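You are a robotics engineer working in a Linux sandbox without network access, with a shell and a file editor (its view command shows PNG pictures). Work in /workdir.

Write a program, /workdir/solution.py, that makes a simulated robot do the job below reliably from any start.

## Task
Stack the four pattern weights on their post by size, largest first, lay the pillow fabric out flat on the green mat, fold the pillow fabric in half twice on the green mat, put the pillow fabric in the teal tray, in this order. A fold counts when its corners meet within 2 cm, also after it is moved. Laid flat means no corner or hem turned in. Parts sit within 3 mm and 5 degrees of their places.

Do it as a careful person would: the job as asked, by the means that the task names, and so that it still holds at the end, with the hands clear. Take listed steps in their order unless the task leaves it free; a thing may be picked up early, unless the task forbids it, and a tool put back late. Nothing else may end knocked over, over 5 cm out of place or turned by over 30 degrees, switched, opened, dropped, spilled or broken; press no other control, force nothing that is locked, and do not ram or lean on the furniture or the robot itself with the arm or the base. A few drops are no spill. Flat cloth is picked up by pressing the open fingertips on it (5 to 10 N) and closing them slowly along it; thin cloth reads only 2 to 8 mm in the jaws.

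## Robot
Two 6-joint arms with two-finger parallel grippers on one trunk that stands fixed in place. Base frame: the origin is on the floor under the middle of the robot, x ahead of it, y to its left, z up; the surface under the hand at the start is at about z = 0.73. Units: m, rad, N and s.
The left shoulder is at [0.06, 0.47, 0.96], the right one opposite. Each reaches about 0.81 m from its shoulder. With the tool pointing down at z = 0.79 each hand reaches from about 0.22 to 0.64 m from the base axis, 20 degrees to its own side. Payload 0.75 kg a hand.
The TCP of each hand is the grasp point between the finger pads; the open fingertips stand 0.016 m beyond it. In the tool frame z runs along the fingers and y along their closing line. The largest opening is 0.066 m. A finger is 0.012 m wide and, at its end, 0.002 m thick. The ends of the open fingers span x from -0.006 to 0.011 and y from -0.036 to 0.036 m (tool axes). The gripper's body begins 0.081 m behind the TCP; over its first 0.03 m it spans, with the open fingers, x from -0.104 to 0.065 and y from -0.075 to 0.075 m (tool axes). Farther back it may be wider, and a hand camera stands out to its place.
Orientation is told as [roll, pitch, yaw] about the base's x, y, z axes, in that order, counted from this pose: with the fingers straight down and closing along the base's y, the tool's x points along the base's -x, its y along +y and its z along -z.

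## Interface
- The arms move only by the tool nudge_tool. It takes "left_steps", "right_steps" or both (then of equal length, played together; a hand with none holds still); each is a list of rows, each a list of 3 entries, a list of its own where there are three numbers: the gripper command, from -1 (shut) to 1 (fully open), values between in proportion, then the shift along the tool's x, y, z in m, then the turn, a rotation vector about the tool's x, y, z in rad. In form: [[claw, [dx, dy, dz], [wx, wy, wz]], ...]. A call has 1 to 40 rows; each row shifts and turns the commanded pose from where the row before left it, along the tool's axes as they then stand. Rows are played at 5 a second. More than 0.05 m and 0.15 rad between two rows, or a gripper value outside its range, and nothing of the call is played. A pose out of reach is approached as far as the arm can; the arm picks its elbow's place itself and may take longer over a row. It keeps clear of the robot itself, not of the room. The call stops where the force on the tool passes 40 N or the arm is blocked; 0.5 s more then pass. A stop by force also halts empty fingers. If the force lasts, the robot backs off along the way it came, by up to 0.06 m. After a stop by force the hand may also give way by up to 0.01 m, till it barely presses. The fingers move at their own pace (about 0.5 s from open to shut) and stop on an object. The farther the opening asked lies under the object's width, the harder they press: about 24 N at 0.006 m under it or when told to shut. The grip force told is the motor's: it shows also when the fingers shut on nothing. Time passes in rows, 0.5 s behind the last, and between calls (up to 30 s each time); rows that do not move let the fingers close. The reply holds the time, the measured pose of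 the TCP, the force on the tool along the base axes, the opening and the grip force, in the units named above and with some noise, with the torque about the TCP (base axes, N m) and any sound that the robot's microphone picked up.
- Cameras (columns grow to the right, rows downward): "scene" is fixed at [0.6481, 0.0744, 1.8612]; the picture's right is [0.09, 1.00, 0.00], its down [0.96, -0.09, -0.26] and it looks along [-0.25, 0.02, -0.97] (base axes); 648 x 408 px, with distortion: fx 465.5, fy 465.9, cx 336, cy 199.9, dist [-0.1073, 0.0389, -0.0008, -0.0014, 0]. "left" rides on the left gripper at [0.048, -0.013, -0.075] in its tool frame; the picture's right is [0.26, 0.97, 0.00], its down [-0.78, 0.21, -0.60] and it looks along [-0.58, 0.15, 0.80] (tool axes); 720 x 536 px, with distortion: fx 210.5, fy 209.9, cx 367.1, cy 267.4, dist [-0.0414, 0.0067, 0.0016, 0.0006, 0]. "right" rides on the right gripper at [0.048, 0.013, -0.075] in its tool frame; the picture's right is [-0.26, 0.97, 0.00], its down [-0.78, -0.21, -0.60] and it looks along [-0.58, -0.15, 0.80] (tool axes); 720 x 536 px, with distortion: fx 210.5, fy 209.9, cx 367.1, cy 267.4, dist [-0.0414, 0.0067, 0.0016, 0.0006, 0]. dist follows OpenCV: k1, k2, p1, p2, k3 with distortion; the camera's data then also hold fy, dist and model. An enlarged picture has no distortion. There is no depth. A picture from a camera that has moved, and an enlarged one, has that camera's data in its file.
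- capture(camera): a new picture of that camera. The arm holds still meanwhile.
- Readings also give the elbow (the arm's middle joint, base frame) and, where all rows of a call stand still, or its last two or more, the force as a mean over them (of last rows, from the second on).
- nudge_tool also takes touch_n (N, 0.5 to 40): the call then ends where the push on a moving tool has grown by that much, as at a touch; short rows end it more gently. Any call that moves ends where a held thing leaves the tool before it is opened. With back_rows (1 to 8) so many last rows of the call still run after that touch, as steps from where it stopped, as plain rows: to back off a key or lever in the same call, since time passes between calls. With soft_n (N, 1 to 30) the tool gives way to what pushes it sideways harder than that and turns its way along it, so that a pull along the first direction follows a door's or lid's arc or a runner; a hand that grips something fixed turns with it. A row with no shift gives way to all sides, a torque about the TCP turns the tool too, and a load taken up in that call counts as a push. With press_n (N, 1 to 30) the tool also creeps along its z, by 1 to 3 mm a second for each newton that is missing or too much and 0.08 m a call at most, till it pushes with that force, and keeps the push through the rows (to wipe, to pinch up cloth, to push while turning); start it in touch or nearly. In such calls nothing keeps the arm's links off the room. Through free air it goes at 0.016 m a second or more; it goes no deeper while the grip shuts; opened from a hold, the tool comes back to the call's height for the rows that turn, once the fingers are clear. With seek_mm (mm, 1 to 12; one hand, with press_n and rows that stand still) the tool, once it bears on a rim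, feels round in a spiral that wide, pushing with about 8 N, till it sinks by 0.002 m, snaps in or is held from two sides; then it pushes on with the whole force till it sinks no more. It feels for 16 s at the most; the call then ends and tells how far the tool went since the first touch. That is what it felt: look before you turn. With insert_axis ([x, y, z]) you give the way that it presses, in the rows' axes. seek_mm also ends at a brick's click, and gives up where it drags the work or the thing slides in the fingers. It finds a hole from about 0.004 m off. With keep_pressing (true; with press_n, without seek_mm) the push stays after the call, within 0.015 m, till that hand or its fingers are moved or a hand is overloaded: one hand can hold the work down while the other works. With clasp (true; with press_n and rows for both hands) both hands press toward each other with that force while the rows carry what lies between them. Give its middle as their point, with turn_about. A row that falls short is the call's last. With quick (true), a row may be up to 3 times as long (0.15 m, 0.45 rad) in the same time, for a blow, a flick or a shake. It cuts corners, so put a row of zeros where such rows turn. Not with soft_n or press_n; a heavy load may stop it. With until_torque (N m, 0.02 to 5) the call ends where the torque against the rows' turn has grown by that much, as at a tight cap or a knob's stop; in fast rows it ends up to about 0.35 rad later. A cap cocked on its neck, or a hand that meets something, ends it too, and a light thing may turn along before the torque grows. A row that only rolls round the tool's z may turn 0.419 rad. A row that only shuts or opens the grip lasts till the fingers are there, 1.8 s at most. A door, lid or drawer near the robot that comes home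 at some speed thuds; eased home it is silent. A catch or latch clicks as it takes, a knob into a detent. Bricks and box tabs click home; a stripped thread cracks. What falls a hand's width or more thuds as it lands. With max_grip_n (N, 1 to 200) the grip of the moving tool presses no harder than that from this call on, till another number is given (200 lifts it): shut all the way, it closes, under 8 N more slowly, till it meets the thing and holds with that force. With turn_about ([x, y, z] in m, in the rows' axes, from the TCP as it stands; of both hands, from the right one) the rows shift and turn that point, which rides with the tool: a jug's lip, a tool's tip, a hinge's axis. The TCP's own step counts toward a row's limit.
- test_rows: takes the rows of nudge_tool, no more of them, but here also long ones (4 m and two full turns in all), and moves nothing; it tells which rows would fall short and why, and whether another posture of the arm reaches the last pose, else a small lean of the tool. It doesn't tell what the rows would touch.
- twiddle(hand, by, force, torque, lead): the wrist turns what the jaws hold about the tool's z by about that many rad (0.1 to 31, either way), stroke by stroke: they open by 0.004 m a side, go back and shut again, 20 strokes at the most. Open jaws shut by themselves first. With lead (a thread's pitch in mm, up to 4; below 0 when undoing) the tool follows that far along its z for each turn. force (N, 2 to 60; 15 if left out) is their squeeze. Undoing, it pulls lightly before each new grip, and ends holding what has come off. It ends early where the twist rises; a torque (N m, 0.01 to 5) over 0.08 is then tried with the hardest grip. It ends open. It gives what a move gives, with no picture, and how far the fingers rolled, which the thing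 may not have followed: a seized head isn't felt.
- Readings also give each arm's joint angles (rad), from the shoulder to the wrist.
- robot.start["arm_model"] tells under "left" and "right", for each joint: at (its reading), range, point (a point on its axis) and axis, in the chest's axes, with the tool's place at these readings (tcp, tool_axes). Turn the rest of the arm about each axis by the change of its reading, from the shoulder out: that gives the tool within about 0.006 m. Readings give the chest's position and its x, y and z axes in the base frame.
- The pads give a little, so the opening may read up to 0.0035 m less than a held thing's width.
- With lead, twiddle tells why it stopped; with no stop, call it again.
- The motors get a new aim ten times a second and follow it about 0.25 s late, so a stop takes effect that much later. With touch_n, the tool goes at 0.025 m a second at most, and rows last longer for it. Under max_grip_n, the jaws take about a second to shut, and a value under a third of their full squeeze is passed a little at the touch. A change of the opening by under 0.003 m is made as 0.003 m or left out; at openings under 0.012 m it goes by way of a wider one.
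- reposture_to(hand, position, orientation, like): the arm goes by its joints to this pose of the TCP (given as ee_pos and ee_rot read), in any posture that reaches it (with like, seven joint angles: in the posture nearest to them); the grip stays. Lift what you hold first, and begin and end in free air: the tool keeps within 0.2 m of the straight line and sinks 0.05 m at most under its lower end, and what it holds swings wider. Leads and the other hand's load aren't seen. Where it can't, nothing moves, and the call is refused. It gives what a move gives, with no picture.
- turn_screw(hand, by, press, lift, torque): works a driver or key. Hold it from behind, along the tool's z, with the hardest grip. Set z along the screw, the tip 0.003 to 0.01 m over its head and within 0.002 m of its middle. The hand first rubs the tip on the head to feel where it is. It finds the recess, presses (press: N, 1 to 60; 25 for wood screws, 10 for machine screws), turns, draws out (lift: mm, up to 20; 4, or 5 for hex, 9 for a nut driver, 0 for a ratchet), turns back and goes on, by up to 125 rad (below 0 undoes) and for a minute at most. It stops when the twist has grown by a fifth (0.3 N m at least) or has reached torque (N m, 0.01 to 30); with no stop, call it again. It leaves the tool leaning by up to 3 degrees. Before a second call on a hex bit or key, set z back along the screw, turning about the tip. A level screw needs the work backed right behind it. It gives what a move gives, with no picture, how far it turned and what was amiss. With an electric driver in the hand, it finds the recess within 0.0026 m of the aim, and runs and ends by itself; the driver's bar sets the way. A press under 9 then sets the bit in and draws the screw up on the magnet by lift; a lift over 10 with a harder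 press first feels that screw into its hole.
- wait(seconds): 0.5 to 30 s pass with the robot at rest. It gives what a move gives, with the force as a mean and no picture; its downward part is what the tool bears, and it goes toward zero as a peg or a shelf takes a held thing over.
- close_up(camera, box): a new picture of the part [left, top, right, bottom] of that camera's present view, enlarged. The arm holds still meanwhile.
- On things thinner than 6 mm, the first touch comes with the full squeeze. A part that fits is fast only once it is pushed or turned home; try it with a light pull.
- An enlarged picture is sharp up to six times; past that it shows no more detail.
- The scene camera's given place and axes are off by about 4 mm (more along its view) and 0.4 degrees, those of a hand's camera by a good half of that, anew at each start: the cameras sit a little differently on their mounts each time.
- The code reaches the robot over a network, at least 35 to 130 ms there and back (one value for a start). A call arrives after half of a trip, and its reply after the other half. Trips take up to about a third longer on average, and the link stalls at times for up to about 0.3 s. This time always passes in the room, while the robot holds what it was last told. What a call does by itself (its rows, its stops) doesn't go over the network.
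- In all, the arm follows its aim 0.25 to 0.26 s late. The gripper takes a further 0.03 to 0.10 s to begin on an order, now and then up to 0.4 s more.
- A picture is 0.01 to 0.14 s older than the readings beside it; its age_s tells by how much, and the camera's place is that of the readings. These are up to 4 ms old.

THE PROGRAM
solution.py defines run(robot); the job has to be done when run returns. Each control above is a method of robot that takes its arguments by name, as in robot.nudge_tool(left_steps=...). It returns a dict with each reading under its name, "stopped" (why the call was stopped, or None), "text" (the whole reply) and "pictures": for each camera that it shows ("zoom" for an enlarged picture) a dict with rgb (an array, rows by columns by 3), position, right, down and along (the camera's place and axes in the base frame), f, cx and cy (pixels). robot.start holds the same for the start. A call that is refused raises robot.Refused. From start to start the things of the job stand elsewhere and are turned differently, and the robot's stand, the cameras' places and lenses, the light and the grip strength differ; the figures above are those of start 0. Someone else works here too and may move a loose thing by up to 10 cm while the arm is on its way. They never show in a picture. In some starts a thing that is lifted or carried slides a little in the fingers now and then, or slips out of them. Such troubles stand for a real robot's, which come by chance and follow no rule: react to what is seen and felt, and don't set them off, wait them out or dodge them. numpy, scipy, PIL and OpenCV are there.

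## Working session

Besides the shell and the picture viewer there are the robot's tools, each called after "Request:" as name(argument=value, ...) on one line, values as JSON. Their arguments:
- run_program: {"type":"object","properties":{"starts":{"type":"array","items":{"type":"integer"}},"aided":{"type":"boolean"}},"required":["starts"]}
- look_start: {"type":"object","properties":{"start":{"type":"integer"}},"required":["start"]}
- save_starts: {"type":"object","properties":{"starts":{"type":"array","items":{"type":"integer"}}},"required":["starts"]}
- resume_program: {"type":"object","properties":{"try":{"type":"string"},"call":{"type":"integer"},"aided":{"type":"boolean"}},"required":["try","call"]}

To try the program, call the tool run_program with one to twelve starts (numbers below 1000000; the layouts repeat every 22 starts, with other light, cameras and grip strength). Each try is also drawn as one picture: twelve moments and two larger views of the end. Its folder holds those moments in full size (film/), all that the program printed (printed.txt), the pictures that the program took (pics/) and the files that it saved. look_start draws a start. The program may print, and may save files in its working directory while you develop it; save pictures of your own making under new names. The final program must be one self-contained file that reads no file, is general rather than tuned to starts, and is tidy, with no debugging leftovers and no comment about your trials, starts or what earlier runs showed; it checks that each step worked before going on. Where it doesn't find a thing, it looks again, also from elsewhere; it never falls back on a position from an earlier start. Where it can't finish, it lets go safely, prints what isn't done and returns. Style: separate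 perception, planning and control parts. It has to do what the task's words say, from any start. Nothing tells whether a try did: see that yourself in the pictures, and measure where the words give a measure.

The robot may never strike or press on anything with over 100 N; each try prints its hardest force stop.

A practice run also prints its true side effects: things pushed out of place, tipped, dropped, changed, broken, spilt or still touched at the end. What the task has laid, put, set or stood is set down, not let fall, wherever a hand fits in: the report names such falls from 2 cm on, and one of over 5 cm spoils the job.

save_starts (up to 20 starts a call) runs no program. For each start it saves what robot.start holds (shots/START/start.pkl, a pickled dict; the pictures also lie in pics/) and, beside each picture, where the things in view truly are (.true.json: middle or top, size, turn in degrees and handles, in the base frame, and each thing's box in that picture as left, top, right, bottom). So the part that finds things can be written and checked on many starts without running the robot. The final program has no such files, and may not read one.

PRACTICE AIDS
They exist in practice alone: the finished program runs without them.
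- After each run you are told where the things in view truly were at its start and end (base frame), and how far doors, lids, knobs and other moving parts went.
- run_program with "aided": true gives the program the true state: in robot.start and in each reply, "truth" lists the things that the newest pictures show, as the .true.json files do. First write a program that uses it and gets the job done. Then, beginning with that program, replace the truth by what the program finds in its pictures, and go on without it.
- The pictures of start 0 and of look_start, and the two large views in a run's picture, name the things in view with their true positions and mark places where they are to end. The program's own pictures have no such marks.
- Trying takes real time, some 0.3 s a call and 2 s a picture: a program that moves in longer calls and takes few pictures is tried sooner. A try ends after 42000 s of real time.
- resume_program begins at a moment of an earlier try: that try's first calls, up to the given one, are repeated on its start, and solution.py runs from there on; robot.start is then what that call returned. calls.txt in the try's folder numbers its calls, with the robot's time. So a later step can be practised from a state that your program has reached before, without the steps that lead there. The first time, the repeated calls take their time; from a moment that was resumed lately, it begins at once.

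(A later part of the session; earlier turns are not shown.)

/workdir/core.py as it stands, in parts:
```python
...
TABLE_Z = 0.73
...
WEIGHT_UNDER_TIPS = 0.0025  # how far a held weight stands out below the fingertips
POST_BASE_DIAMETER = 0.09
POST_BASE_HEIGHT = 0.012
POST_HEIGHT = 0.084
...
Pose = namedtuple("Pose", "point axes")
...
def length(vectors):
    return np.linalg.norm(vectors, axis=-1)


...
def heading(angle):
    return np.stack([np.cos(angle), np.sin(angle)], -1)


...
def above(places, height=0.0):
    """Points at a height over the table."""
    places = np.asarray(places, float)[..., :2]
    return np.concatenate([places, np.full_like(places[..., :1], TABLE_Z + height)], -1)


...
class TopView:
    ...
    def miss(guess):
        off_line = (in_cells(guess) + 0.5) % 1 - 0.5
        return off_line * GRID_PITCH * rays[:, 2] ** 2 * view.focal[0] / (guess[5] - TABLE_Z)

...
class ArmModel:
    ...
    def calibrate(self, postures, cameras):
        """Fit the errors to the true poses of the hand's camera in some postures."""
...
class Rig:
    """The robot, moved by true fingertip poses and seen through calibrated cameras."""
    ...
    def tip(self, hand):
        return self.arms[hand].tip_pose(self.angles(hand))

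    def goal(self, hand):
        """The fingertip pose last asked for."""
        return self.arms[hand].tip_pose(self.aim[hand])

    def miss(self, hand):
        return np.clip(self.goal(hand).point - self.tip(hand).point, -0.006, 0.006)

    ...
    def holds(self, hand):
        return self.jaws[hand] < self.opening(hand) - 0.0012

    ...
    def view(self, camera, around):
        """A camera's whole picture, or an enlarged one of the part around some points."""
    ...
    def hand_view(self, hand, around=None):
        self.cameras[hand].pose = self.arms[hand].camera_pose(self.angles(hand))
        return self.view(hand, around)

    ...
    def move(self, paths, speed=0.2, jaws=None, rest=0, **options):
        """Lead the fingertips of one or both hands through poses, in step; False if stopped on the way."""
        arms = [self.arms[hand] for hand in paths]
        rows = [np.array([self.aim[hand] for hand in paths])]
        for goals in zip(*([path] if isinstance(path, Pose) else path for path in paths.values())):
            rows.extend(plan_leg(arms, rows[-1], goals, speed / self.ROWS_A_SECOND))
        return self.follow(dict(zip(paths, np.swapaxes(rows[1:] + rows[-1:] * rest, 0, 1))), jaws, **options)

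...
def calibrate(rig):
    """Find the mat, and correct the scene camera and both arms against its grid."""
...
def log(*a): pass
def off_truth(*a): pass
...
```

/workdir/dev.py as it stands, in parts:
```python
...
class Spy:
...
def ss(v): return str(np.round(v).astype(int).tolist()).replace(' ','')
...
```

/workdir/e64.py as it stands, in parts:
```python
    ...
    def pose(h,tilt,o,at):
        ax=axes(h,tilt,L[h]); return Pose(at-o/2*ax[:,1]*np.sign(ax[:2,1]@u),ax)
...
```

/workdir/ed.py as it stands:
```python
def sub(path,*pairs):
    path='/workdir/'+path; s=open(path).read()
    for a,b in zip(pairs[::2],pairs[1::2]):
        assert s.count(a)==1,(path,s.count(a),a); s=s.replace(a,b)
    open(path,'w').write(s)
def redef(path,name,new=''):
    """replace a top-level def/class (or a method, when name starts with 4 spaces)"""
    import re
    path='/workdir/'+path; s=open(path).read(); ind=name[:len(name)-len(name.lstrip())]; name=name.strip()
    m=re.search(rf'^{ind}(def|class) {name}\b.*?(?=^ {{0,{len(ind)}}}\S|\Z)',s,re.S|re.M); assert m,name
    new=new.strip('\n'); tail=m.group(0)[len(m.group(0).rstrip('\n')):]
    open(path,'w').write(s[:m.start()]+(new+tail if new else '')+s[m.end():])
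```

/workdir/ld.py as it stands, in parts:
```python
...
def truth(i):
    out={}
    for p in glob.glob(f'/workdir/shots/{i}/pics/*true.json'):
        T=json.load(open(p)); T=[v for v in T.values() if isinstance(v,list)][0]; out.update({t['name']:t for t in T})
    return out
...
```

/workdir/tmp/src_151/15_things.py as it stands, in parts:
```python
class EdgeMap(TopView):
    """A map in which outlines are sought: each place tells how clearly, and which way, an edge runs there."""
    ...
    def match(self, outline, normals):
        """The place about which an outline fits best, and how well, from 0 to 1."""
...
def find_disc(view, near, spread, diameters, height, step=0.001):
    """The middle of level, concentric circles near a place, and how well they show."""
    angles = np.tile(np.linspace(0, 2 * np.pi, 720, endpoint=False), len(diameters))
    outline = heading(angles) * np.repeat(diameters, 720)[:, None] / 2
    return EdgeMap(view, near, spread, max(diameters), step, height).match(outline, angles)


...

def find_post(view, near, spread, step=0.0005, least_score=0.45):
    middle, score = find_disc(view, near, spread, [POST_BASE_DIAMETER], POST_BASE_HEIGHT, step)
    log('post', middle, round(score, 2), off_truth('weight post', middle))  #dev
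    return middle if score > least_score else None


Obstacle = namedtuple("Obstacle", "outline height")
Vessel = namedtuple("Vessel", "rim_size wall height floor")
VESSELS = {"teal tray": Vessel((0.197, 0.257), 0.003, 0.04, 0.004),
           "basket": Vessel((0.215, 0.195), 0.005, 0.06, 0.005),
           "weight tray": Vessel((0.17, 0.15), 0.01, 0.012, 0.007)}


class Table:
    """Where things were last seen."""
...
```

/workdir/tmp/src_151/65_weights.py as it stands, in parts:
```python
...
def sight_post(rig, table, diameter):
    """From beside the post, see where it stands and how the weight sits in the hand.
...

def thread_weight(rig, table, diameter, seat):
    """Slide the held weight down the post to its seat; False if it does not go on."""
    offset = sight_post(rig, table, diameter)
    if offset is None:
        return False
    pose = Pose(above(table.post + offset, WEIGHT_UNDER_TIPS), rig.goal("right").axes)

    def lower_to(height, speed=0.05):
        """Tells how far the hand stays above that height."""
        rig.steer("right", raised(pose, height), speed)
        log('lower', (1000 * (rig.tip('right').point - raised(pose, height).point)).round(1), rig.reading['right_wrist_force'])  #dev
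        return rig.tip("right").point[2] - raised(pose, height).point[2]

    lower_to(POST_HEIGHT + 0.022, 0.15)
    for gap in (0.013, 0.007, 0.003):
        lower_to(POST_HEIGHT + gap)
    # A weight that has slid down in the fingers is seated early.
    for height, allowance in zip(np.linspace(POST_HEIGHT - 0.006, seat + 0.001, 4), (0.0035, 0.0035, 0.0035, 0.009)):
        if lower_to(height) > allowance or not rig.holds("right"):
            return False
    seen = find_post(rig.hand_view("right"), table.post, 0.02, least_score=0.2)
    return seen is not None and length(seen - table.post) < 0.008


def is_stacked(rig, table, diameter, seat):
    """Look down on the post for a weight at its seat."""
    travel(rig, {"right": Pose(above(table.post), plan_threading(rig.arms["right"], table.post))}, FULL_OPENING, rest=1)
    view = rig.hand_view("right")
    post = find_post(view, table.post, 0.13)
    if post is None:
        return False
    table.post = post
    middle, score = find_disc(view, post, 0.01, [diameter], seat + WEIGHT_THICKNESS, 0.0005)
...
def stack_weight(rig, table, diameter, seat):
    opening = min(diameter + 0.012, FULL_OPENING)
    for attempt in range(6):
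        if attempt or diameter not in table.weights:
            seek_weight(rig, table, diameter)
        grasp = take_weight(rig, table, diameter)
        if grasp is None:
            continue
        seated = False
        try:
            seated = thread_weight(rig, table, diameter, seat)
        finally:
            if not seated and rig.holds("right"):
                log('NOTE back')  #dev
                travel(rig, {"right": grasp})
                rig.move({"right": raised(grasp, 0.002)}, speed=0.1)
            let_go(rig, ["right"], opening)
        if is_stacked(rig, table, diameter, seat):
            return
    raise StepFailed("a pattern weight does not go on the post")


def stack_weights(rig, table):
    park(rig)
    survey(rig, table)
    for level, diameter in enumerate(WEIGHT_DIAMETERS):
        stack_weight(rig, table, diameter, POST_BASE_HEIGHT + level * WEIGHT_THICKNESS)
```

```bash
cd /workdir && cat src/40_fabric_plan.py
```

```text
# How far inside the rim the fingertips are set down, how wide they open, and the angle from a tip's
# middle line to the pleat that they raise.
Bite = namedtuple("Bite", "margin opening slant")
HEAP_BITE = Bite(0.008, 0.05, 0.0)
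# Where a hand has a corner, along and across the corner's middle line, and how it is turned from that line.
Grip = namedtuple("Grip", "offset skew")
HANGING_GRIP = Grip(np.array([0.022, 0.0]), 0.0)
# How much fabric the jaws gather, how hard they press on it, how far they shut, and between which openings
# they then hold a clean pleat: a thinner one lacks a layer, and a thicker one is bunched.
Pleat = namedtuple("Pleat", "width push grip thickness")
CREASE_PLEAT = Pleat(PLEAT_WIDTH, 7.0, 0.001, (0.0013, 0.004))
END_PLEAT = Pleat(0.054, 8.0, FABRIC_GRIP, (0.00215, 0.0052))
PACKET_PLEAT = Pleat(0.04, 10.0, FABRIC_GRIP, (0.0028, 0.0048))
# At the strip's end: how far inside its open and its creased side the hands take it,
# and how far they lean away from each other.
END_INSET = {True: 0.014, False: 0.02}
END_LEAN = {"left": 0.3, "right": 0.45}


def hem_bite(hand, way):
    """The bite that gathers the end of a hem which both hands will hold, and will lay down going ahead (1) or back (-1)."""
    return Bite(0.01, PLEAT_WIDTH, -way * SIDE[hand] * np.pi / 4)


def plan_pinch(arm, table, place, facing, opening, twist, lean=(0, 0)):
    """The pose that sets both fingertips on the fabric about a place, and what it costs."""
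    pose, cost = hand_pose(arm, above(place, table.floor_at(place)), facing, table.obstacles, opening, twist,
                           level=True, inside=table.vessels.get(table.vessel_at(place)), lean=lean)
    return raised(pose, 0.001 + 0.004 * abs(pose.axes[2, 0])), cost


def plan_bite(arm, table, tip, bite, swing=0.0):
    """The pose in which to pinch a tip that will then be turned by some angle, and what it costs."""
    edges = heading(bearing(tip.inward) + np.array([-np.pi / 4, np.pi / 4]))
    outward = bearing(arm.outward(tip.place))
    facing = heading(outward + min((wrapped(bearing(tip.inward) + bite.slant + half - outward) for half in (0, np.pi)),
                                   key=lambda twist: max(1.3 * abs(twist), abs(twist + swing))))
    for freedom in (1.5, 0.2):
        place = tip.place + (bite.margin + bite.opening / 2 * np.abs(edges @ leftward(facing))) @ edges
        pose, cost = plan_pinch(arm, table, place, facing, bite.opening, freedom)
        facing = facing_of(pose)
    return pose, cost


def grip_on(corner, pose):
    return Grip(np.array([corner.inward, leftward(corner.inward)]) @ (pose.point[:2] - corner.place),
                bearing(facing_of(pose)) - bearing(corner.inward))


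def plan_release(arm, table, grip, corner):
    """The pose in which a hand has a held corner in a given place."""
    place = corner.place + grip.offset @ [corner.inward, leftward(corner.inward)]
    return plan_pinch(arm, table, place, heading(bearing(corner.inward) + grip.skew), PLEAT_WIDTH, 0.8)[0]


def plan_scoop(arm, table, seen, width):
    """The pose with one fingertip on the mat before the packet's closed end, and the other on its four layers."""
    ahead, way = seen.box.axes.T
    return plan_pinch(arm, table, seen.rim_toward(way) + (0.005 - width / 2) * way, ahead, width, 0.0)[0]


def plan_tray_entry(tray, side):
    """The poses through which the hand draws the packet over the tray's nearer end wall and onto its floor.

    Its open side, which is given, keeps away from the side wall. The fingers end up leaning, so that they clear
    the far wall and the held end falls outward."""
    ahead = tray.axes[:, 0]
    return [Pose(above(tray.place((-0.01 * SIDE[side], past - tray.size[1] / 2)), height), turn(lean * np.r_[ahead, 0]) @ hand_axes(ahead))
            for past, height, lean in ((-0.05, 0.09, 0.0), (0.04, 0.1, 0.0), (0.15, 0.09, 0.2), (0.205, 0.03, 0.35), (0.207, 0.013, 0.35))]


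def plan_heap_grip(arms, table, seen, tried):
    """The hand and the place on its rim by which to lift a heap of fabric, away from places tried in vain.

    In the basket the fingers have most room at the middle of a side. Fabric that lies folded is taken well inside
    its rim, where the fingertips meet the uppermost layer alone."""
    tips = seen.corners() + seen.tips()
    if table.vessel_at(seen.middle) == "basket":
        floor = table.vessels["basket"].outline.grown(-0.012)
        tips = [Tip(floor.place(side * floor.size / 2 + aside * leftward(side)), -floor.axes @ side, np.pi + 3 * abs(aside))
                for side, aside in product(heading(np.arange(4) * np.pi / 2), (-0.035, -0.012, 0.012, 0.035))]
    elif seen.is_folded():
        tips = [Tip(seen.middle - 0.04 * inward, inward, np.pi / 2) for inward in heading(np.arange(8) * np.pi / 4)]

    def cost(option):
        hand, tip = option
        return (0.03 * plan_bite(arms[hand], table, tip, HEAP_BITE)[1] + 0.5 * abs(tip.angle - np.pi / 2)
                + 2 * abs(table.mat.local(tip.place)[1]) + 0.8 * tip.place[0]
                + 0.2 * sum(length(tip.place - place) < 0.015 for place in tried))

    return min(product(HANDS, tips), key=cost)


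def crowding(table, spot):
    """By how much the flat fabric on a spot would come too near to what stands around."""
    rim = np.linspace(spot.corners, np.roll(spot.corners, 1, axis=0), 16)
    return max(0.015 - clearance(table.obstacles, above(rim)).min(), 0)


def plan_spot(table):
    """Where the flat fabric is to lie: on the mat, near the robot, and clear of what stands around."""
    mat, tall = table.mat, [thing for thing in table.obstacles if thing.height > 0.02]

    def cost(spot):
        elbow_room = clearance(tall, above(spot.corners))
        return (30 * crowding(table, spot) + 30 * max(0.015 - mat.depth(spot.corners).min(), 0)
                + 30 * np.sum(np.maximum(0.09 - elbow_room, 0) ** 2) + abs(spot.middle[0] - 0.46) + 3 * spot.yaw ** 2
                + 0.5 * abs(mat.local(spot.middle)[1]))

    return min((Rectangle(mat.place((x, y)), FABRIC_SIZE, mat.yaw + yaw) for x, y, yaw in product(
        np.arange(-0.04, 0.041, 0.01), np.arange(-0.05, 0.051, 0.005), np.arange(-0.2, 0.21, 0.04))), key=cost)


def next_corner(arms, table, seen, points, keepers):
    """Once the fabric has been trailed away from the robot by two points, of which the keepers' are corners: the hand
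    that is to keep its corner, and the corner that shares a long hem with that, or None if it is hidden."""
    def chord(keeper, tip):
        return length(above(tip.place) - points[keeper])

    options = [(keeper, tip) for keeper, tip in product(keepers, seen.tips())
               if tip.angle < 2.1 and tip.place[0] < seen.rim[:, 0].min() + 0.08
               and max(0.29, chord(OTHER[keeper], tip) - 0.02) < chord(keeper, tip) < 0.45
               and plan_bite(arms[OTHER[keeper]], table, tip, hem_bite(OTHER[keeper], -1))[1] < 10]
    return min(options, key=lambda option: abs(chord(*option) - HEM_SPAN - 0.03), default=(keepers[0], None))


def plan_relay(arms, table, seen, ways):
    """By which hem to lay spread fabric down again, far (1) or near (-1), after some ways have been tried in vain:
    the better one, unless that does not help; None if it had better be unfurled afresh."""
    options = [way for way in (-1, 1) if seen.is_spread() and len(ways) < 5 and all(
        plan_bite(arms[hand], table, corner, hem_bite(hand, way))[1] < 10 for hand, corner in seen.hem(way).items())]
    return min(options, key=lambda way: seen.disorder(way) + 0.02 * ways.count(way), default=None)


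def plan_stretch(seen, line):
    """The strokes, by hand, that draw the fabric taut between a right and a left corner."""
    right, left = (seen.corners()[index] for index in line)
    pull = unit(left.place - right.place) * np.clip(seen.shortfall(line) / 2 + 0.004, 0.005, 0.04)
    return {hand: (corner.place + 0.035 * corner.inward, SIDE[hand] * pull) for hand, corner in zip(HANDS, (left, right))}


def plan_stroke(arm, table, place, shift):
    """The pose in which shut fingertips begin a stroke, and what it costs."""
    floor, inside = table.floor_at(place), table.vessels.get(table.vessel_at(place))
    pose, cost = max((hand_pose(arm, above(end, floor), None, table.obstacles, STROKING_JAWS, 1.5, inside=inside)
                      for end in (place, place + shift)), key=lambda option: option[1])
    return Pose(above(place, floor + 0.002), pose.axes), cost


def plan_rub(arms, table, seen, index):
    """How to roll a turned-in corner open: the hand that rubs outward over it, its shift, and where both hands
    begin, as the other one holds the fabric down; None if they cannot get there."""
    hand, corner, outward = HANDS[index < 2], seen.corners()[index].place, seen.box.diagonals[index]
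    plans = {OTHER[hand]: plan_stroke(arms[OTHER[hand]], table, corner - 0.28 * outward, np.zeros(2)),
             hand: plan_stroke(arms[hand], table, corner - 0.035 * outward, 0.065 * outward)}
    if max(cost for _, cost in plans.values()) < 10:
        return hand, 0.065 * outward, {side: pose for side, (pose, _) in plans.items()}
    return None


def plan_crease_grips(arms, table, seen):
    """The poses that pinch the flat fabric near the middles of its short hems; None if they are out of reach."""
    middles = np.array([corner.place for corner in seen.corners()])[np.array([(2, 3), (0, 1)])].mean(1)
    grips = {}
    for hand, middle in zip(HANDS, middles):
        inward = SIDE[hand] * unit(middles[1] - middles[0])
        end = next(place for place in middle + np.arange(-0.03, 0.2, 0.001)[:, None] * inward if seen.depth(place) > 0)
        grips[hand], cost = plan_pinch(arms[hand], table, end + 0.03 * inward, inward, CREASE_PLEAT.width, 0.0)
        log('cost', cost, grips[hand].point, grips[hand].axes[:, 2])  #dev
        if cost > 10:
            return None
    return grips


def plan_trail(grips, ahead):
    """The poses through which two hands lift the fabric by its crease, and trail it down toward the robot:
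    so far that both halves are drawn straight."""
    middle = (grips["left"].point + grips["right"].point) / 2
    stations = [(0.0, 0.17), (0.135, 0.17), (0.12, 0.143), (0.05, 0.123), (0.0, 0.08), (-0.05, 0.02), (-0.12, 0.008)]
    paths = {hand: [] for hand in HANDS}
    for (way, height), (hand, grip) in product(stations, grips.items()):
        place = middle[:2] + way * ahead
        tilt = turn(-np.clip(3 * (place[0] - 0.47), 0, 0.7) * np.r_[leftward(ahead), 0])
        paths[hand].append(Pose(above(place, height) + grip.point - middle, tilt @ grip.axes))
    return {hand: path[:2] for hand, path in paths.items()}, {hand: path[2:] for hand, path in paths.items()}


def turning_stages(table, lying, goal):
    """The places through which folded fabric is slid and turned to a goal, giving way sideways to what stands around."""
    stages = []
    for share in np.linspace(0, 1, 12):
        stage = Rectangle((1 - share) * lying.middle + share * goal.middle, lying.size, (1 - share) * lying.yaw + share * goal.yaw)
        room = min(share, 1 - share) * 0.2
        stages.append(min((stage._replace(middle=stage.middle + [0, aside]) for aside in np.linspace(-room, room, 21)),
                          key=lambda option: 30 * crowding(table, option) + length(option.middle - stage.middle)))
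    return stages


def plan_strip_turn(arms, table, lying, side):
    """The poses through which shut fingertips turn the strip, till the end that lay on one side points at the robot."""
    goal = Rectangle(np.array([0.492, 0.005 + table.mat.middle[1] / 4]), None, SIDE[side] * 1.59)
    paths = {hand: [] for hand in HANDS}
    for stage, hand in product(turning_stages(table, lying, goal), HANDS):
        place = stage.place((0.0, SIDE[hand] * (0.13 if hand == side else 0.095)))
        facing = heading(stage.yaw - goal.yaw / 2 - 0.75 * SIDE[hand])
        pose, _ = hand_pose(arms[hand], above(place, 0.002), facing, table.obstacles, STROKING_JAWS, lean=0.3 * arms[hand].outward(place))
        paths[hand].append(raised(pose, 0.005 * length(pose.axes[2, :2])))
    return paths


def plan_end_grips(seen, side):
    """The poses with one fingertip on the mat before the strip's near end and the other on both its layers,
    and the way along the strip. Its open side is given."""
    corners = seen.hem(-1)
    across = unit(corners["left"].place - corners["right"].place)
    ahead, grips = -leftward(across), {}
    for hand, corner in corners.items():
        inward = -SIDE[hand] * across
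        place = corner.place + END_INSET[hand == side] * inward
        edge = (seen.nearest(place + 0.004 * inward - 0.005 * ahead) - place) @ ahead
        grips[hand] = Pose(above(place + (edge + END_PLEAT.width / 2 - 0.006) * ahead, 0.0045),
                           turn(-0.05 * np.r_[across, 0]) @ hand_axes(across, END_LEAN[hand], inward))
    return grips, ahead


def plan_end_carry(arms, table, grips, middle, ahead, stations):
    """The poses through which both hands carry the strip's end. A station tells how far the end goes ahead of
    a place, how high it is, and how far the fingers point back, so that the end will fall forward."""
    across, half = leftward(ahead), 0.505 * length(grips["left"].point - grips["right"].point)
    paths = {hand: [] for hand in HANDS}
    for (way, height, tilt), hand in product(stations, HANDS):
        point = above(middle + way * ahead + SIDE[hand] * half * across, height)
        options = [Pose(point, turn(back * np.r_[across, 0]) @ hand_axes(across, END_LEAN[hand] + more, -SIDE[hand] * across))
                   for back in np.arange(tilt, -0.31, -0.05) for more in (0.0, 0.07, 0.14)]
        paths[hand].append(next((pose for pose in options if arms[hand].overreach(*pose) < -0.004), options[-1]))
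    return paths


def plan_end_place(lower, points, side, thickness):
    """From the strip's far half and the hands that hold its near end: its loose corner, and the middle of the place
    where that end belongs. The thicker the pleat is at the creased side, the farther the end will spring."""
    corners = {hand: lower.tip_toward(np.array([1.0, SIDE[hand]])).place for hand in HANDS}
    ahead = unit(sum(corners[hand] - points[hand][:2] for hand in HANDS))
    corner = LooseCorner(corners[side], np.array([-ahead, -SIDE[side] * leftward(ahead)]))
    inward = 2.5 * max(thickness - 0.003, 0.0), END_INSET[True] + 0.5 * length(points["left"] - points["right"])
    return corner, corner.place + inward @ corner.axes


def over_corner(corner, inward, height):
    """An upright hand at some way inside a packet's loose corner, with its jaws closing along the long hems."""
    return Pose(above(corner.place + inward @ corner.axes, height), hand_axes(-leftward(corner.axes[0])))


def plan_end_press(arm, corner):
    """The way by which shut fingertips come down from behind on the packet's open end, near its loose corner."""
    points = [above(corner.place + (back, 0.011) @ corner.axes, height)
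              for back, height in ((0.05, 0.04), (0.045, 0.02), (0.016, 0.016), (0.016, 0.005))]
    return [Pose(point, reaching(arm, points[-1], -leftward(corner.axes[0])).axes) for point in points]


def plan_tug(packet, corner):
    """The poses that pin the packet's inner layer, where it stands out at the closed end, and that bear on the uppermost one."""
    along, inward = corner.axes
    places = {"left": packet.tip_toward(0.6 * along - inward).place + [-0.014, 0.008] @ corner.axes,
              "right": corner.place + [0.07, 0.016] @ corner.axes}
    return {hand: Pose(above(place, 0.003), hand_axes(-leftward(along), 0.33, -SIDE[hand] * along)) for hand, place in places.items()}


def plan_corner_looks(corner):
    """Two poses from which a hand's camera looks down on a loose corner, past the walls of a tray."""
    return [shifted(over_corner(corner, (back, 0.025), 0.1), -0.05 * leftward(corner.axes[0])) for back in (0.02, 0.11)]


def plan_packet_turn(arm, table, lying):
    """The poses through which the left hand's open fingertips turn the packet, till it lies before the tray
    with its closed end toward that."""
    tray, mat = table.vessels["teal tray"].outline, table.mat
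    place = mat.place(np.clip(mat.local(tray.place((0.0, -0.34))), (-0.115, -0.13), (0.05, 0.13)))
    return [plan_pinch(arm, table, stage.middle, heading(stage.yaw - 0.2), FULL_OPENING, 0.0)[0]
            for stage in turning_stages(table, lying, Rectangle(place, None, tray.yaw - np.pi / 2))]


def held_across(spot, ahead, span, height):
    """Both hands' points when they hold an edge across a spot, some way ahead of its middle."""
    return {hand: above(spot.place((ahead, SIDE[hand] * span / 2)), height) for hand in HANDS}


def landing(drop, height):
    """For fabric that hangs down by a drop: how far short of its place and how high the held edge
    goes on the way down, so that the rest trails out behind it."""
    return [(drop + 0.05, drop + 0.04), (drop + 0.05, drop + 0.015), (0.78 * drop, 0.78 * drop),
            (0.03, 0.02 + height), (0.0, height)]


def plan_carry(arms, table, facings, stations):
    """Each holding hand's poses through stations, which tell the fingertips' points by hand.

    Two hands that hold the fabric up lean away from each other, so that they keep clear of it."""
    paths = {hand: [] for hand in stations[0]}
    for station in stations:
        middle = np.mean(list(station.values()), axis=0)
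        for hand, point in station.items():
            lean = unit((middle - point)[:2]) * max(point[2] - TABLE_Z, 1.2 - 7 * length((middle - point)[:2]))
            outward = bearing(arms[hand].outward(point))
            facing = heading(outward + np.clip(wrapped(bearing(facings[hand]) - outward), -2.4, 2.4))
            paths[hand].append(hand_pose(arms[hand], point, facing, table.obstacles, 0.03, 0.3, lean=lean,
                                         inside=table.vessels.get(table.vessel_at(point)))[0])
    return paths
```

```bash
cd /workdir && cat src/20_fabric_view.py
```

```text
def orange_coloured(rgb):
    hue, saturation, _ = hue_saturation_value(rgb)
    glaring = (rgb[..., 0] > 225) & (rgb[..., 1] < 0.8 * rgb[..., 0])  # the red is cut off, so the colour pales
    return (hue > 5) & (hue < 28) & (saturation > 0.4) & (tint(rgb) > 0.13) | glaring & (saturation > 0.3)


def print_of(rgb):
    """The print's figure: high on its lavender leaves, low on its orange ground."""
    light = np.log(np.float32(rgb) + 12)
    return cv2.GaussianBlur(light[..., 2] - light[..., 0], (0, 0), 1.5)


def best_match(picture, pattern):
    """How well a pattern fits into a picture at best, and at which row and column."""
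    _, score, _, (column, row) = cv2.minMaxLoc(cv2.matchTemplate(picture, pattern, cv2.TM_CCOEFF_NORMED))
    return score, row, column


def millimetres(grid):
    """A grid that is told in millimetres, as a two-way array of places."""
    return 0.001 * np.moveaxis(grid, 0, -1)


def printed(top):
    """Where a map shows the orange and lavender print."""
    _, saturation, value = hue_saturation_value(top.rgb)
    tints, orange = tint(top.rgb), orange_coloured(top.rgb)
    if top.area(orange) < 2e-4:
        return np.zeros_like(orange)
    bright = value > 0.4 * np.median(value[orange])
    mask = (tints > np.median(tints[orange]) - 0.27) & (bright | (saturation > 0.35))
    mask &= cv2.dilate(np.uint8(orange & bright), top.disc(0.036)) > 0
    return top.opened(top.closed(mask, 0.003), 0.003)


def fabric_patches(top):
    """The parts of a map that show the print, largest first."""
    return top.patches(printed(top), 4e-4)


def mirror_line(view, place, across):
    """How far the fabric's middle line passes from a place, in a direction across it; None if it does not show.

    The print is mirrored about that line."""
    top = TopView(view, place, 0.09, 0.001, 0.002)
    figure, shown = print_of(top.rgb), cv2.erode(np.uint8(printed(top)), top.disc(0.004))
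    layers, matches = np.dstack([figure, shown]), []
    for slant in np.linspace(-0.16, 0.16, 9):
        axes = heading(bearing(across) + slant + np.array([0, np.pi / 2]))
        strip = top.sample(place[:2] + millimetres(np.mgrid[-60:61, -50:51:2]) @ axes, layers)
        for offset in range(-25, 26):
            ahead, behind = strip[63 + offset:96 + offset], strip[25 + offset:58 + offset][::-1]
            both = ahead[..., 1] * behind[..., 1] > 0.99
            if both.sum() > 250:
                matches.append((np.corrcoef(ahead[both, 0], behind[both, 0])[0, 1], offset, slant))
    score, offset, slant = max(matches, default=(0, 0, 0))
    log('NOTE axis', round(score, 2), offset, round(slant, 2))  #dev
    return 0.001 * offset if score > 0.6 else None


Tip = namedtuple("Tip", "place inward angle")


def hem_corners(right, left, way):
    """The corners at the ends of a far (1) or a near (-1) hem, by the hand on their side."""
    across = unit(left - right)
    return {hand: Tip(place, unit(way * leftward(across) - SIDE[hand] * across), np.pi / 2)
            for hand, place in (("right", right), ("left", left))}


class Silhouette:
    """The fabric's outline on the table."""

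    SPACING = 0.002
    HEMS = {-1: (0, 3), 1: (1, 2)}  # the near and the far one, as lines from a right corner to a left one
    DIAGONALS = ((0, 2), (1, 3))
    OPEN_CORNER = 0.026  # the most bluntness that an open corner shows

    def __init__(self, top, patch):
        self.top = top
        self.area = top.area(patch)
        self.middle = top.places[patch].mean(0)
        rim = ndimage.gaussian_filter1d(top.outline(patch), 1.5, axis=0, mode="wrap")
        run = np.r_[0, np.cumsum(length(np.diff(rim, axis=0)))]
        self.rim = np.stack([np.interp(np.arange(0, run[-1], self.SPACING), run, part) for part in rim.T], -1)
        self.box = Rectangle.around(self.rim)

    def depth(self, place):
        """How far a place lies inside the outline; negative outside."""
        return cv2.pointPolygonTest(np.float32(self.rim), (float(place[0]), float(place[1])), True)

    def stretch(self, place, distance):
        """The rim from a place on for some way: anticlockwise, or back if the distance is negative."""
        steps = np.arange(int(abs(distance) / self.SPACING) + 1) * int(np.sign(distance))
        return self.rim[(np.argmin(length(self.rim - place)) + steps) % len(self.rim)]

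    def tip_at(self, place):
        ahead, behind = (unit(self.stretch(place, way)[-1] - place) for way in (0.045, -0.045))
        angle = (bearing(behind) - bearing(ahead)) % (2 * np.pi)
        return Tip(place, heading(bearing(ahead) + angle / 2), angle)

    def tip_toward(self, direction):
        return self.tip_at(self.rim[np.argmax(self.rim @ direction)])

    def tips(self):
        """The outline's pointed places, anticlockwise."""
        angles = np.array([self.tip_at(place).angle for place in self.rim])
        sharpest = angles == ndimage.minimum_filter1d(angles, 31, mode="wrap")
        return [self.tip_at(place) for place in self.rim[sharpest & (angles < 2.3)]]

    def corners(self):
        """The four outermost tips: near right, far right, far left, near left."""
        return [self.tip_toward(outward) for outward in self.box.diagonals]

    def nearest(self, place):
        return self.rim[np.argmin(length(self.rim - place[:2]))]

    def rim_toward(self, direction):
        """Where a line from the middle leaves the outline."""
        return self.rim[np.argmax(unit(self.rim - self.middle) @ direction)]

    def hem(self, way):
        """The corners of the far (1) or the near (-1) hem, by the hand on their side."""
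        return hem_corners(*(self.corners()[index].place for index in self.HEMS[way]), way)

    def bluntness(self, place, outward):
        """How broad a corner's very end is: a corner that is turned in or under ends in a straight edge."""
        end = self.rim[length(self.rim - place) < 0.05] - place
        ways = heading(bearing(outward) + np.linspace(-0.2, 0.2, 5))
        return max(np.ptp(end[end @ way > (end @ way).max() - 0.003] @ leftward(way)) for way in ways)

    def corner_print(self, index):
        """The print in a corner by the millimetre; rows run along the long hem."""
        hems = [self.stretch(self.corners()[index].place, way * (-1) ** index)[12:] for way in (-0.07, 0.07)]
        axes = np.array([unit(hem[-1] - hem[0]) for hem in hems])
        normals = leftward(axes.T).T
        meeting = np.linalg.lstsq(normals, np.sum(normals * np.mean(hems, axis=1), axis=1), rcond=None)[0]
        return print_of(self.top.sample(meeting + millimetres(np.mgrid[:125, :54]) @ axes))

    def corner_figure(self):
        """The print that all four corners show."""
        return np.median([self.corner_print(index) for index in range(4)], axis=0)

    def open_corners(self):
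        """Which corners lie open. The print is mirrored, so an open corner shows the same figure as another."""
        prints = [self.corner_print(index)[4:50, 4:50] for index in range(4)]
        likeness = [max(best_match(other, own[3:-3, 3:-3])[0] for other in prints if other is not own) for own in prints]
        bluntness = [self.bluntness(corner.place, outward) for corner, outward in zip(self.corners(), self.box.diagonals)]
        return (np.array(likeness) > 0.55) & (np.array(bluntness) < self.OPEN_CORNER)

    def shortfall(self, line):
        """By how much two corners lie nearer to each other than on the flat fabric."""
        flat, corners = Rectangle(self.middle, FABRIC_SIZE, 0.0).corners, self.corners()
        return length(flat[line[0]] - flat[line[1]]) - length(corners[line[0]].place - corners[line[1]].place)

    def worst_shortfall(self):
        return max(self.shortfall((index - 1, index)) for index in range(4))

    def disorder(self, way):
        """Zero for a far (1) or near (-1) hem that lies at full length with open corners, and more the worse it lies."""
        line = self.HEMS[way]
        return 0.03 * np.sum(~self.open_corners()[list(line)]) + max(self.shortfall(line) - 0.02, 0)

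    def deepest_dent(self):
        """How far the rim falls back behind the straight lines from corner to corner."""
        places = np.array([corner.place for corner in self.corners()])
        return max(-self.depth(place) for place in np.linspace(places, np.roll(places, 1, axis=0), 30).reshape(-1, 2))

    def is_spread(self):
        return self.area > 0.09 and min(map(self.shortfall, self.HEMS.values())) < 0.075

    def is_folded(self):
        return not self.is_spread() and self.area > 0.82 * self.box.size.prod()

    def is_flat(self):
        return (self.area > 0.972 * FABRIC_SIZE.prod() and self.open_corners().all() and self.deepest_dent() < 0.017
                and self.worst_shortfall() < 0.02)


def tip_near(view, tip, spread=0.022):
    """A tip of the fabric as a closer picture shows it; as it was, if it is not to be seen."""
    top = TopView(view, tip.place, 0.13, 0.001, 0.002)
    for patch in fabric_patches(top)[:1]:
        rim = Silhouette(top, patch).rim
        near = rim[length(rim - tip.place) < spread]
        if len(near):
            return tip._replace(place=near[np.argmin(near @ tip.inward)])
    return tip


def lower_layers_end(strip, figure):
    """The side on which the lower layer stands out at the end of a strip that lies with its hems on the far side;
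    None if the upper layer's corners are not at the strip's."""
    right, left = (best_match(strip.corner_print(index)[:74], figure[8:56, 10:44]) for index in strip.HEMS[1])
    log('NOTE ends', np.round([right, left], 2).tolist())  #dev
    return None if min(right[0], left[0]) < 0.7 else "right" if right[1] > left[1] else "left"


# Where the four corners of a packet lie, and the ways from there along its long and its short hems.
LooseCorner = namedtuple("LooseCorner", "place axes")


def loose_corner(packet, side):
    """The loose corner of a packet that lies with its closed end to the left, and was folded open on a given side."""
    axes = np.array([packet.box.axes[:, 1], -SIDE[side] * packet.box.axes[:, 0]])
    return LooseCorner(packet.tip_toward(-axes.sum(0)).place, axes)


def outermost_corners(rim, corner):
    """The corners that stand out at a packet's loose corner, from the one farthest along to the one farthest across."""
    rim = rim[length(rim - corner.place) < 0.035]
    return rim[np.argmin(rim @ corner.axes.T @ [[1, 1, 0.35], [0.35, 1, 1]], axis=0)]


def corners_in(view, corner, floor):
    """The outermost corners as a close picture shows them; None if it does not."""
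    top = TopView(view, corner.place, 0.06, 0.0005, floor + 0.003)
    for patch in fabric_patches(top)[:1]:
        return above(outermost_corners(top.outline(patch), corner), floor + 0.001)
    return None


def print_place(view, corner, figure, first, last):
    """Find the rows of a flat corner's figure between two distances from its short hem on a packet. Tells how well
    they fit, how many millimetres along and across the loose corner they put their own, and how they are turned."""
    def fit(yaw):
        places = corner.place + millimetres(np.mgrid[first - 20:last + 34, -16:84]) @ corner.axes @ turn(yaw * UP)[:2, :2]
        score, along, across = best_match(print_of(view.sample(above(places, 0.008))), figure[first:last, 4:])
        return score, along - 20, across - 20, yaw

    return max(map(fit, np.linspace(-0.2, 0.2, 9)))


def uppermost_corner(views, corner, figure):
    """The corner of a packet's uppermost layer, found by laying the print of a flat corner on it; None if it does not show."""
    def surface(along, across, yaw, height, sag, curl):
        """The points of a corner, by the millimetre, that sags and then curls up toward its short hem."""
        slopes = np.interp(np.arange(60), [17, 27, 39, 49], [curl, sag, sag, 0.0])
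        short, rise = (np.cumsum(part[::-1])[::-1, None] for part in (1 - np.cos(slopes), np.sin(slopes)))
        grid = np.mgrid[:60, :36] + np.array([along + short, across + 0 * short])
        return above(corner.place + millimetres(grid) @ corner.axes @ turn(yaw * UP)[:2, :2]) + 0.001 * (height + rise[..., None]) * UP

    def misfit(shape):
        shown = [print_of(view.sample(surface(*shape))) for view in views]
        return -np.mean([np.corrcoef(seen[part].ravel(), figure[part].ravel())[0, 1]
                         for seen, part in product(shown, (np.s_[2:25, 2:36], np.s_[2:60, 2:36]))])

    log('NOTE ruck', np.round(print_place(views[0], corner, figure, 45, 125), 2).tolist())  #dev
    if print_place(views[0], corner, figure, 45, 125)[0] < 0.6:  # it is rucked, and the next layer shows in its place
        return None
    flat = print_place(views[0], corner, figure, 26, 76)[1:]
    first = np.array(min((flat + rest for rest in product((4, 8, 12, 16), (-0.4, -0.1, 0.2), np.arange(0, 1.3, 0.25))), key=misfit))
    fit = minimize(misfit, first, method="Nelder-Mead",
                   options=dict(initial_simplex=np.vstack([first, first + np.diag([1.5, 1.5, 0.04, 2, 0.15, 0.15])]), xatol=0.01))
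    log('NOTE fit', round(-fit.fun, 2), fit.x[3:].round(1))  #dev
    return surface(*fit.x)[0, 0] if fit.fun < -0.83 else None


def fabric_extent(view):
    """A rectangle around the fabric, wherever it is on the table; None if it is not to be seen."""
    top = TopView(view, WORK_AREA.middle, 0.75, 0.002, 0.02)
    patches = [patch for patch in fabric_patches(top)
               if top.area(patch) > 0.004 and WORK_AREA.depth(top.places[patch].mean(0)) > 0]
    return Rectangle.around(top.outline(patches[0])) if patches else None


# The lowest point of hanging fabric, and the bearing along which the fabric lies flat just above it.
HangingTip = namedtuple("HangingTip", "point plane")


def hanging_tip(views, region, heights):
    """The lowest tip of fabric that hangs over a region, between two heights, as all the pictures
    allow it; None if none hangs there."""
    step = 0.003
    local = np.array(list(product(*(np.arange(-half, half + step / 2, step) for half in region.size / 2))))
    points = np.array([above(region.place(local), height) for height in np.arange(*heights, step)])
    masks = [cv2.erode(cv2.dilate(255 * np.uint8(orange_coloured(view.rgb)), np.ones((13, 13))), np.ones((9, 9)))
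             for view in views]
    filled = np.all([view.sample(points, mask) > 127 for view, mask in zip(views, masks)], axis=0)
    levels = np.nonzero(filled.any(1))[0]
    levels = max(np.split(levels, 1 + np.nonzero(np.diff(levels) * step > 0.025)[0]), key=len)
    if len(levels) * step < 0.015:
        return None
    lowest, body = points[levels[0]][filled[levels[0]]][0], points[filled]
    end = body[(length(body - lowest) < 0.05) & (body[:, 2] < lowest[2] + 0.023), :2]
    middle = body[length(body - lowest) < 0.025, :2].mean(0)
    sights = np.array([bearing(middle - view.pose.point[:2]) for view in views])
    widths = np.ptp(end @ leftward(heading(sights).T), axis=0)
    planes = np.linspace(0, np.pi, 36, endpoint=False)
    misfit = length(0.004 + 0.044 * np.abs(np.sin(planes[:, None] - sights)) - widths)
    return HangingTip(np.r_[middle, lowest[2]], planes[np.argmin(misfit)])
```

```bash
cd /workdir && cp -r src tmp/src_152 && grep -nE "lower|hole|NOTE|post " runs/152_start76/log.txt | sed -n 1,400p | cut -c1-200 | awk 'NR>48 && NR<110'
```

```text
130:[132 145s 179r] lower [ 1.4 -0.5  5.3] [0.9, -0.4, 9.7]
131:[132 145s 179r] NOTE back
132:[138 154s 187r] post [ 0.5877 -0.2861] 0.75 ('off', [3.2, 0.1], 0.772)
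133:[138 154s 187r] NOTE stack 6.6 0.43
134:[140 158s 190r] post [ 0.5853 -0.2859] 0.79 ('off', [0.8, 0.3], 0.772)
146:[151 172s 203r] hole [0.0139 0.0141] 0.15598493814468384 ('off', [225.4, -7.9], 0.744) [0.15, 0.16, 0.15, 0.15, 0.15, 0.15, 0.15, 0.15] 0.8499719048629243
147:[156 179s 208r] post [ 0.5993 -0.2826] 0.64 ('off', [14.8, 3.6], 0.772)
148:[156 179s 208r] NOTE stack 7.5 0.38
149:[158 182s 210r] post [ 0.5854 -0.2859] 0.79 ('off', [0.9, 0.3], 0.772)
159:[168 194s 221r] hole [-0.0002  0.0001] 0.5538294315338135 ('off', [5.1, 0.8], 0.851) [0.37, 0.4, 0.42, 0.44, 0.5, 0.54, 0.56, 0.55] 0.849627627798279
160:[168 194s 221r] post [ 0.5882 -0.2887] 0.57 ('off', [3.8, -2.5], 0.772)
161:[169 196s 223r] lower [-3.4  1.8 -2.1] [0.3, 0.3, -1.0]
162:[170 197s 224r] lower [ 2.7 -3.1  2.1] [-9.1, -2.9, 0.0]
163:[171 198s 224r] lower [0.8 1.8 2.7] [0.5, 0.6, 1.4]
164:[172 199s 225r] lower [ 0.5 -0.6  1.4] [1.7, 0.6, 1.1]
165:[173 199s 226r] lower [ 2.4 -0.6  8. ] [-7.5, -3.2, 14.9]
166:[173 199s 226r] NOTE back
169:[181 210s 236r] post [ 0.588  -0.2859] 0.75 ('off', [3.5, 0.3], 0.772)
170:[181 210s 236r] NOTE stack 6.4 0.44
171:[183 214s 238r] post [ 0.5853 -0.2861] 0.79 ('off', [0.8, 0.1], 0.772)
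181:[193 227s 250r] hole [0.0062 0.0012] 0.5676110982894897 ('off', [9.0, 0.8], 0.854) [0.43, 0.47, 0.51, 0.55, 0.56, 0.54, 0.53, 0.56] 0.8496272245237841
182:[193 227s 251r] post [ 0.5882 -0.2884] 0.55 ('off', [3.8, -2.2], 0.772)
183:[194 229s 252r] lower [-1.   2.3 -5.6] [8.0, 3.5, -2.4]
184:[195 230s 253r] lower [ 1.  -3.2 -1.3] [-1.7, -0.5, 0.0]
185:[196 230s 253r] lower [0.5 0.4 0.9] [1.2, 0.1, 0.7]
186:[197 231s 254r] lower [0.2 0.4 0.1] [1.6, -0.2, 1.7]
187:[198 232s 255r] lower [0.7 0.7 5.5] [2.5, 1.2, 12.2]
188:[198 232s 255r] NOTE back
189:[204 242s 264r] post [ 0.5881 -0.2858] 0.76 ('off', [3.6, 0.4], 0.772)
190:[204 242s 264r] NOTE stack 5.9 0.44
191:[206 245s 267r] post [ 0.5854 -0.2863] 0.79 ('off', [1.0, -0.1], 0.772)
201:[216 258s 280r] hole [0.006  0.0013] 0.5703446865081787 ('off', [8.9, 0.8], 0.857) [0.47, 0.52, 0.55, 0.56, 0.55, 0.54, 0.56, 0.57] 0.8513261719903888
202:[216 258s 280r] post [ 0.5883 -0.2881] 0.56 ('off', [3.8, -1.9], 0.772)
203:[217 260s 282r] lower [-4.4  2.1 -8.4] [11.5, 4.3, -1.6]
204:[218 261s 282r] lower [ 3.8 -3.6  0.4] [-10.0, -3.5, -0.2]
205:[219 262s 283r] lower [-1.4  2.4 -0. ] [7.4, 2.7, -0.8]
206:[220 262s 284r] lower [ 1.1 -2.6  0.6] [-0.1, -0.8, 1.2]
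207:[221 263s 285r] lower [ 1.8 -2.7  5.1] [2.9, 0.0, 11.4]
208:[221 263s 285r] NOTE back
209:[227 273s 294r] post [ 0.5875 -0.2862] 0.75 ('off', [3.1, 0.1], 0.772)
210:[227 273s 294r] NOTE stack 6.0 0.43
211:[227 273s 294r] NOTE FAILED a pattern weight does not go on the post
```

```bash
cd /workdir && cat ed.py | head -40; cat e38.py; cat v.sh; cat mk.py
```

```text
def sub(path,*pairs):
    path='/workdir/'+path; s=open(path).read()
    for a,b in zip(pairs[::2],pairs[1::2]):
        assert s.count(a)==1,(path,s.count(a),a); s=s.replace(a,b)
    open(path,'w').write(s)
def redef(path,name,new=''):
    """replace a top-level def/class (or a method, when name starts with 4 spaces)"""
    import re
    path='/workdir/'+path; s=open(path).read(); ind=name[:len(name)-len(name.lstrip())]; name=name.strip()
    m=re.search(rf'^{ind}(def|class) {name}\b.*?(?=^ {{0,{len(ind)}}}\S|\Z)',s,re.S|re.M); assert m,name
    new=new.strip('\n'); tail=m.group(0)[len(m.group(0).rstrip('\n')):]
    open(path,'w').write(s[:m.start()]+(new+tail if new else '')+s[m.end():])
def main(robot):
    rig=Rig(robot); table=Table(calibrate(rig)); KEEP.update(limit=V.get('limit',300),again=V.get('again',0),seed=V.get('seed',0)); CHOICES.update(V.get('choices',{})); P.update(V.get('P',{}))
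    try:
        if V.get('weights'):
            stack_weights(rig,table); Q=np.array(Spy.truth['weight post']['centre'])
            log('NOTE W',[ss(1000*(np.array(Spy.truth[n+' pattern weight']['centre'])-[*Q[:2],0.73])) for n in ('large','medium','small','tiny')])
        put_fabric_away(rig,table,[]); log('NOTE DONE',round(Spy.t))
    except StepFailed as e: log('NOTE FAILED',e)
#!/bin/bash
# v.sh experiment 'variant' run:call...
e=$1; echo "V=$2" > tmp/v.py; shift; shift; ./mk.py $e,tmp/v.py "$@"
#!/usr/bin/env python3
"""mk.py [experiment.py [run call]] : build solution.py"""
import sys, glob, pickle, base64, zlib, re
src=''.join(open(f).read() for f in sorted(glob.glob('/workdir/src/*.py')))
open('/workdir/core.py','w').write(src+'\ndef log(*a): pass\ndef off_truth(*a): pass\ndef top_error(*a): pass\n')
if len(sys.argv)==1:
    out=''.join(l for l in src.splitlines(True) if not l.rstrip().endswith('#dev')).rstrip()+'\n'
else:
    out=src.replace('def run(robot)','def real_run(robot)')+open('/workdir/dev.py').read()+''.join(open(f).read() for f in sys.argv[1].split(','))
    if len(sys.argv)>2:
        D=[]
        for arg in sys.argv[2:]:
            r,n=arg.split(':'); d=pickle.load(open(f'/workdir/runs/{r}/state.pkl','rb')); n=int(n)
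            d['state']=d.pop('states')[n]; d['n']=n; d['name']=r; D.append(d)
        out+='\nSTATE=%r\n'%base64.b64encode(zlib.compress(pickle.dumps(D)))
open('/workdir/solution.py','w').write(out); compile(out,'solution.py','exec')
```

```bash
cd /workdir && cat > tmp/ed1.py <<'E'
import sys; sys.path.insert(0,'/workdir')
from ed import *
redef('src/15_things.py','find_post','''
def find_post(view, near, spread, step=0.0005, least_score=0.45):
    """The post's middle, or None. Weights may hide much of its base's upper edge, so the lower one is fitted too."""
    middle, score = find_disc(view, near, spread, [POST_BASE_DIAMETER], POST_BASE_HEIGHT, step)
    angles, eye = np.linspace(0, 2 * np.pi, 720, endpoint=False), view.pose.point
    upper = heading(angles) * POST_BASE_DIAMETER / 2
    lower = upper + (eye[:2] - middle - upper) * POST_BASE_HEIGHT / (eye[2] - TABLE_Z)
    shows = length(lower) > POST_BASE_DIAMETER / 2 + 0.001
    edges = EdgeMap(view, middle, 0.015, POST_BASE_DIAMETER + 0.02, step, POST_BASE_HEIGHT)
    middle, _ = edges.match(np.r_[upper, lower[shows]], np.r_[angles, angles[shows]])
    log('post', middle, round(score, 2), off_truth('weight post', middle))  #dev
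    return middle if score > least_score else None
''')
redef('src/65_weights.py','thread_weight','''
def thread_weight(rig, table, diameter, seat):
    """Slide the held weight down the post to its seat; False if it does not go on."""
    offset = sight_post(rig, table, diameter)
    if offset is None:
        return False
    axes, allowance = rig.goal("right").axes, np.zeros(3)

    def lower_to(height, aside, speed=0.05):
        """Aim past a height by what the hand has lately missed; tells how far it stays above."""
        point = above(table.post + offset + aside, WEIGHT_UNDER_TIPS + height)
        allowance[:] += 0.6 * (rig.miss("right") - allowance)
        rig.move({"right": Pose(point + allowance, axes)}, speed)
        log('lower', (1000 * (rig.tip('right').point - point)).round(1), rig.reading['right_wrist_force'])  #dev
        return rig.tip("right").point[2] - point[2]

    lower_to(POST_HEIGHT + 0.022, 0.0, 0.15)
    for aside in (0.0, *0.0025 * heading(np.arange(4) * np.pi / 2)):
        for gap in (0.013, 0.007, 0.003):
            lower_to(POST_HEIGHT + gap, aside)
        if lower_to(POST_HEIGHT - 0.006, aside) < 0.0035:
            break
        log('NOTE peck')  #dev
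    else:
        return False
    # A weight that has slid down in the fingers is seated early.
    for height, tolerance in zip(np.linspace(POST_HEIGHT - 0.006, seat + 0.001, 4)[1:], (0.0035, 0.0035, 0.009)):
        if lower_to(height, aside) > tolerance or not rig.holds("right"):
            return False
    seen = find_post(rig.hand_view("right"), table.post, 0.02, least_score=0.2)
    return seen is not None and length(seen - table.post) < 0.008
''')
sub('src/65_weights.py','for attempt in range(6):','for attempt in range(10):')
E
python3 tmp/ed1.py && cat > e80.py <<'E'
def main(robot):
    rig=Rig(robot); table=Table(calibrate(rig))
    try:
        stack_weights(rig,table); Q=np.array(Spy.truth['weight post']['centre'])
        log('NOTE W',round(Spy.t),[ss(1000*(np.array(Spy.truth[n+' pattern weight']['centre'])-[*Q[:2],0.73])) for n in ('large','medium','small','tiny')])
    except StepFailed as e: log('NOTE FAILED',e)
E
./v.sh e80.py '{}'
```

```text
(no output)
```

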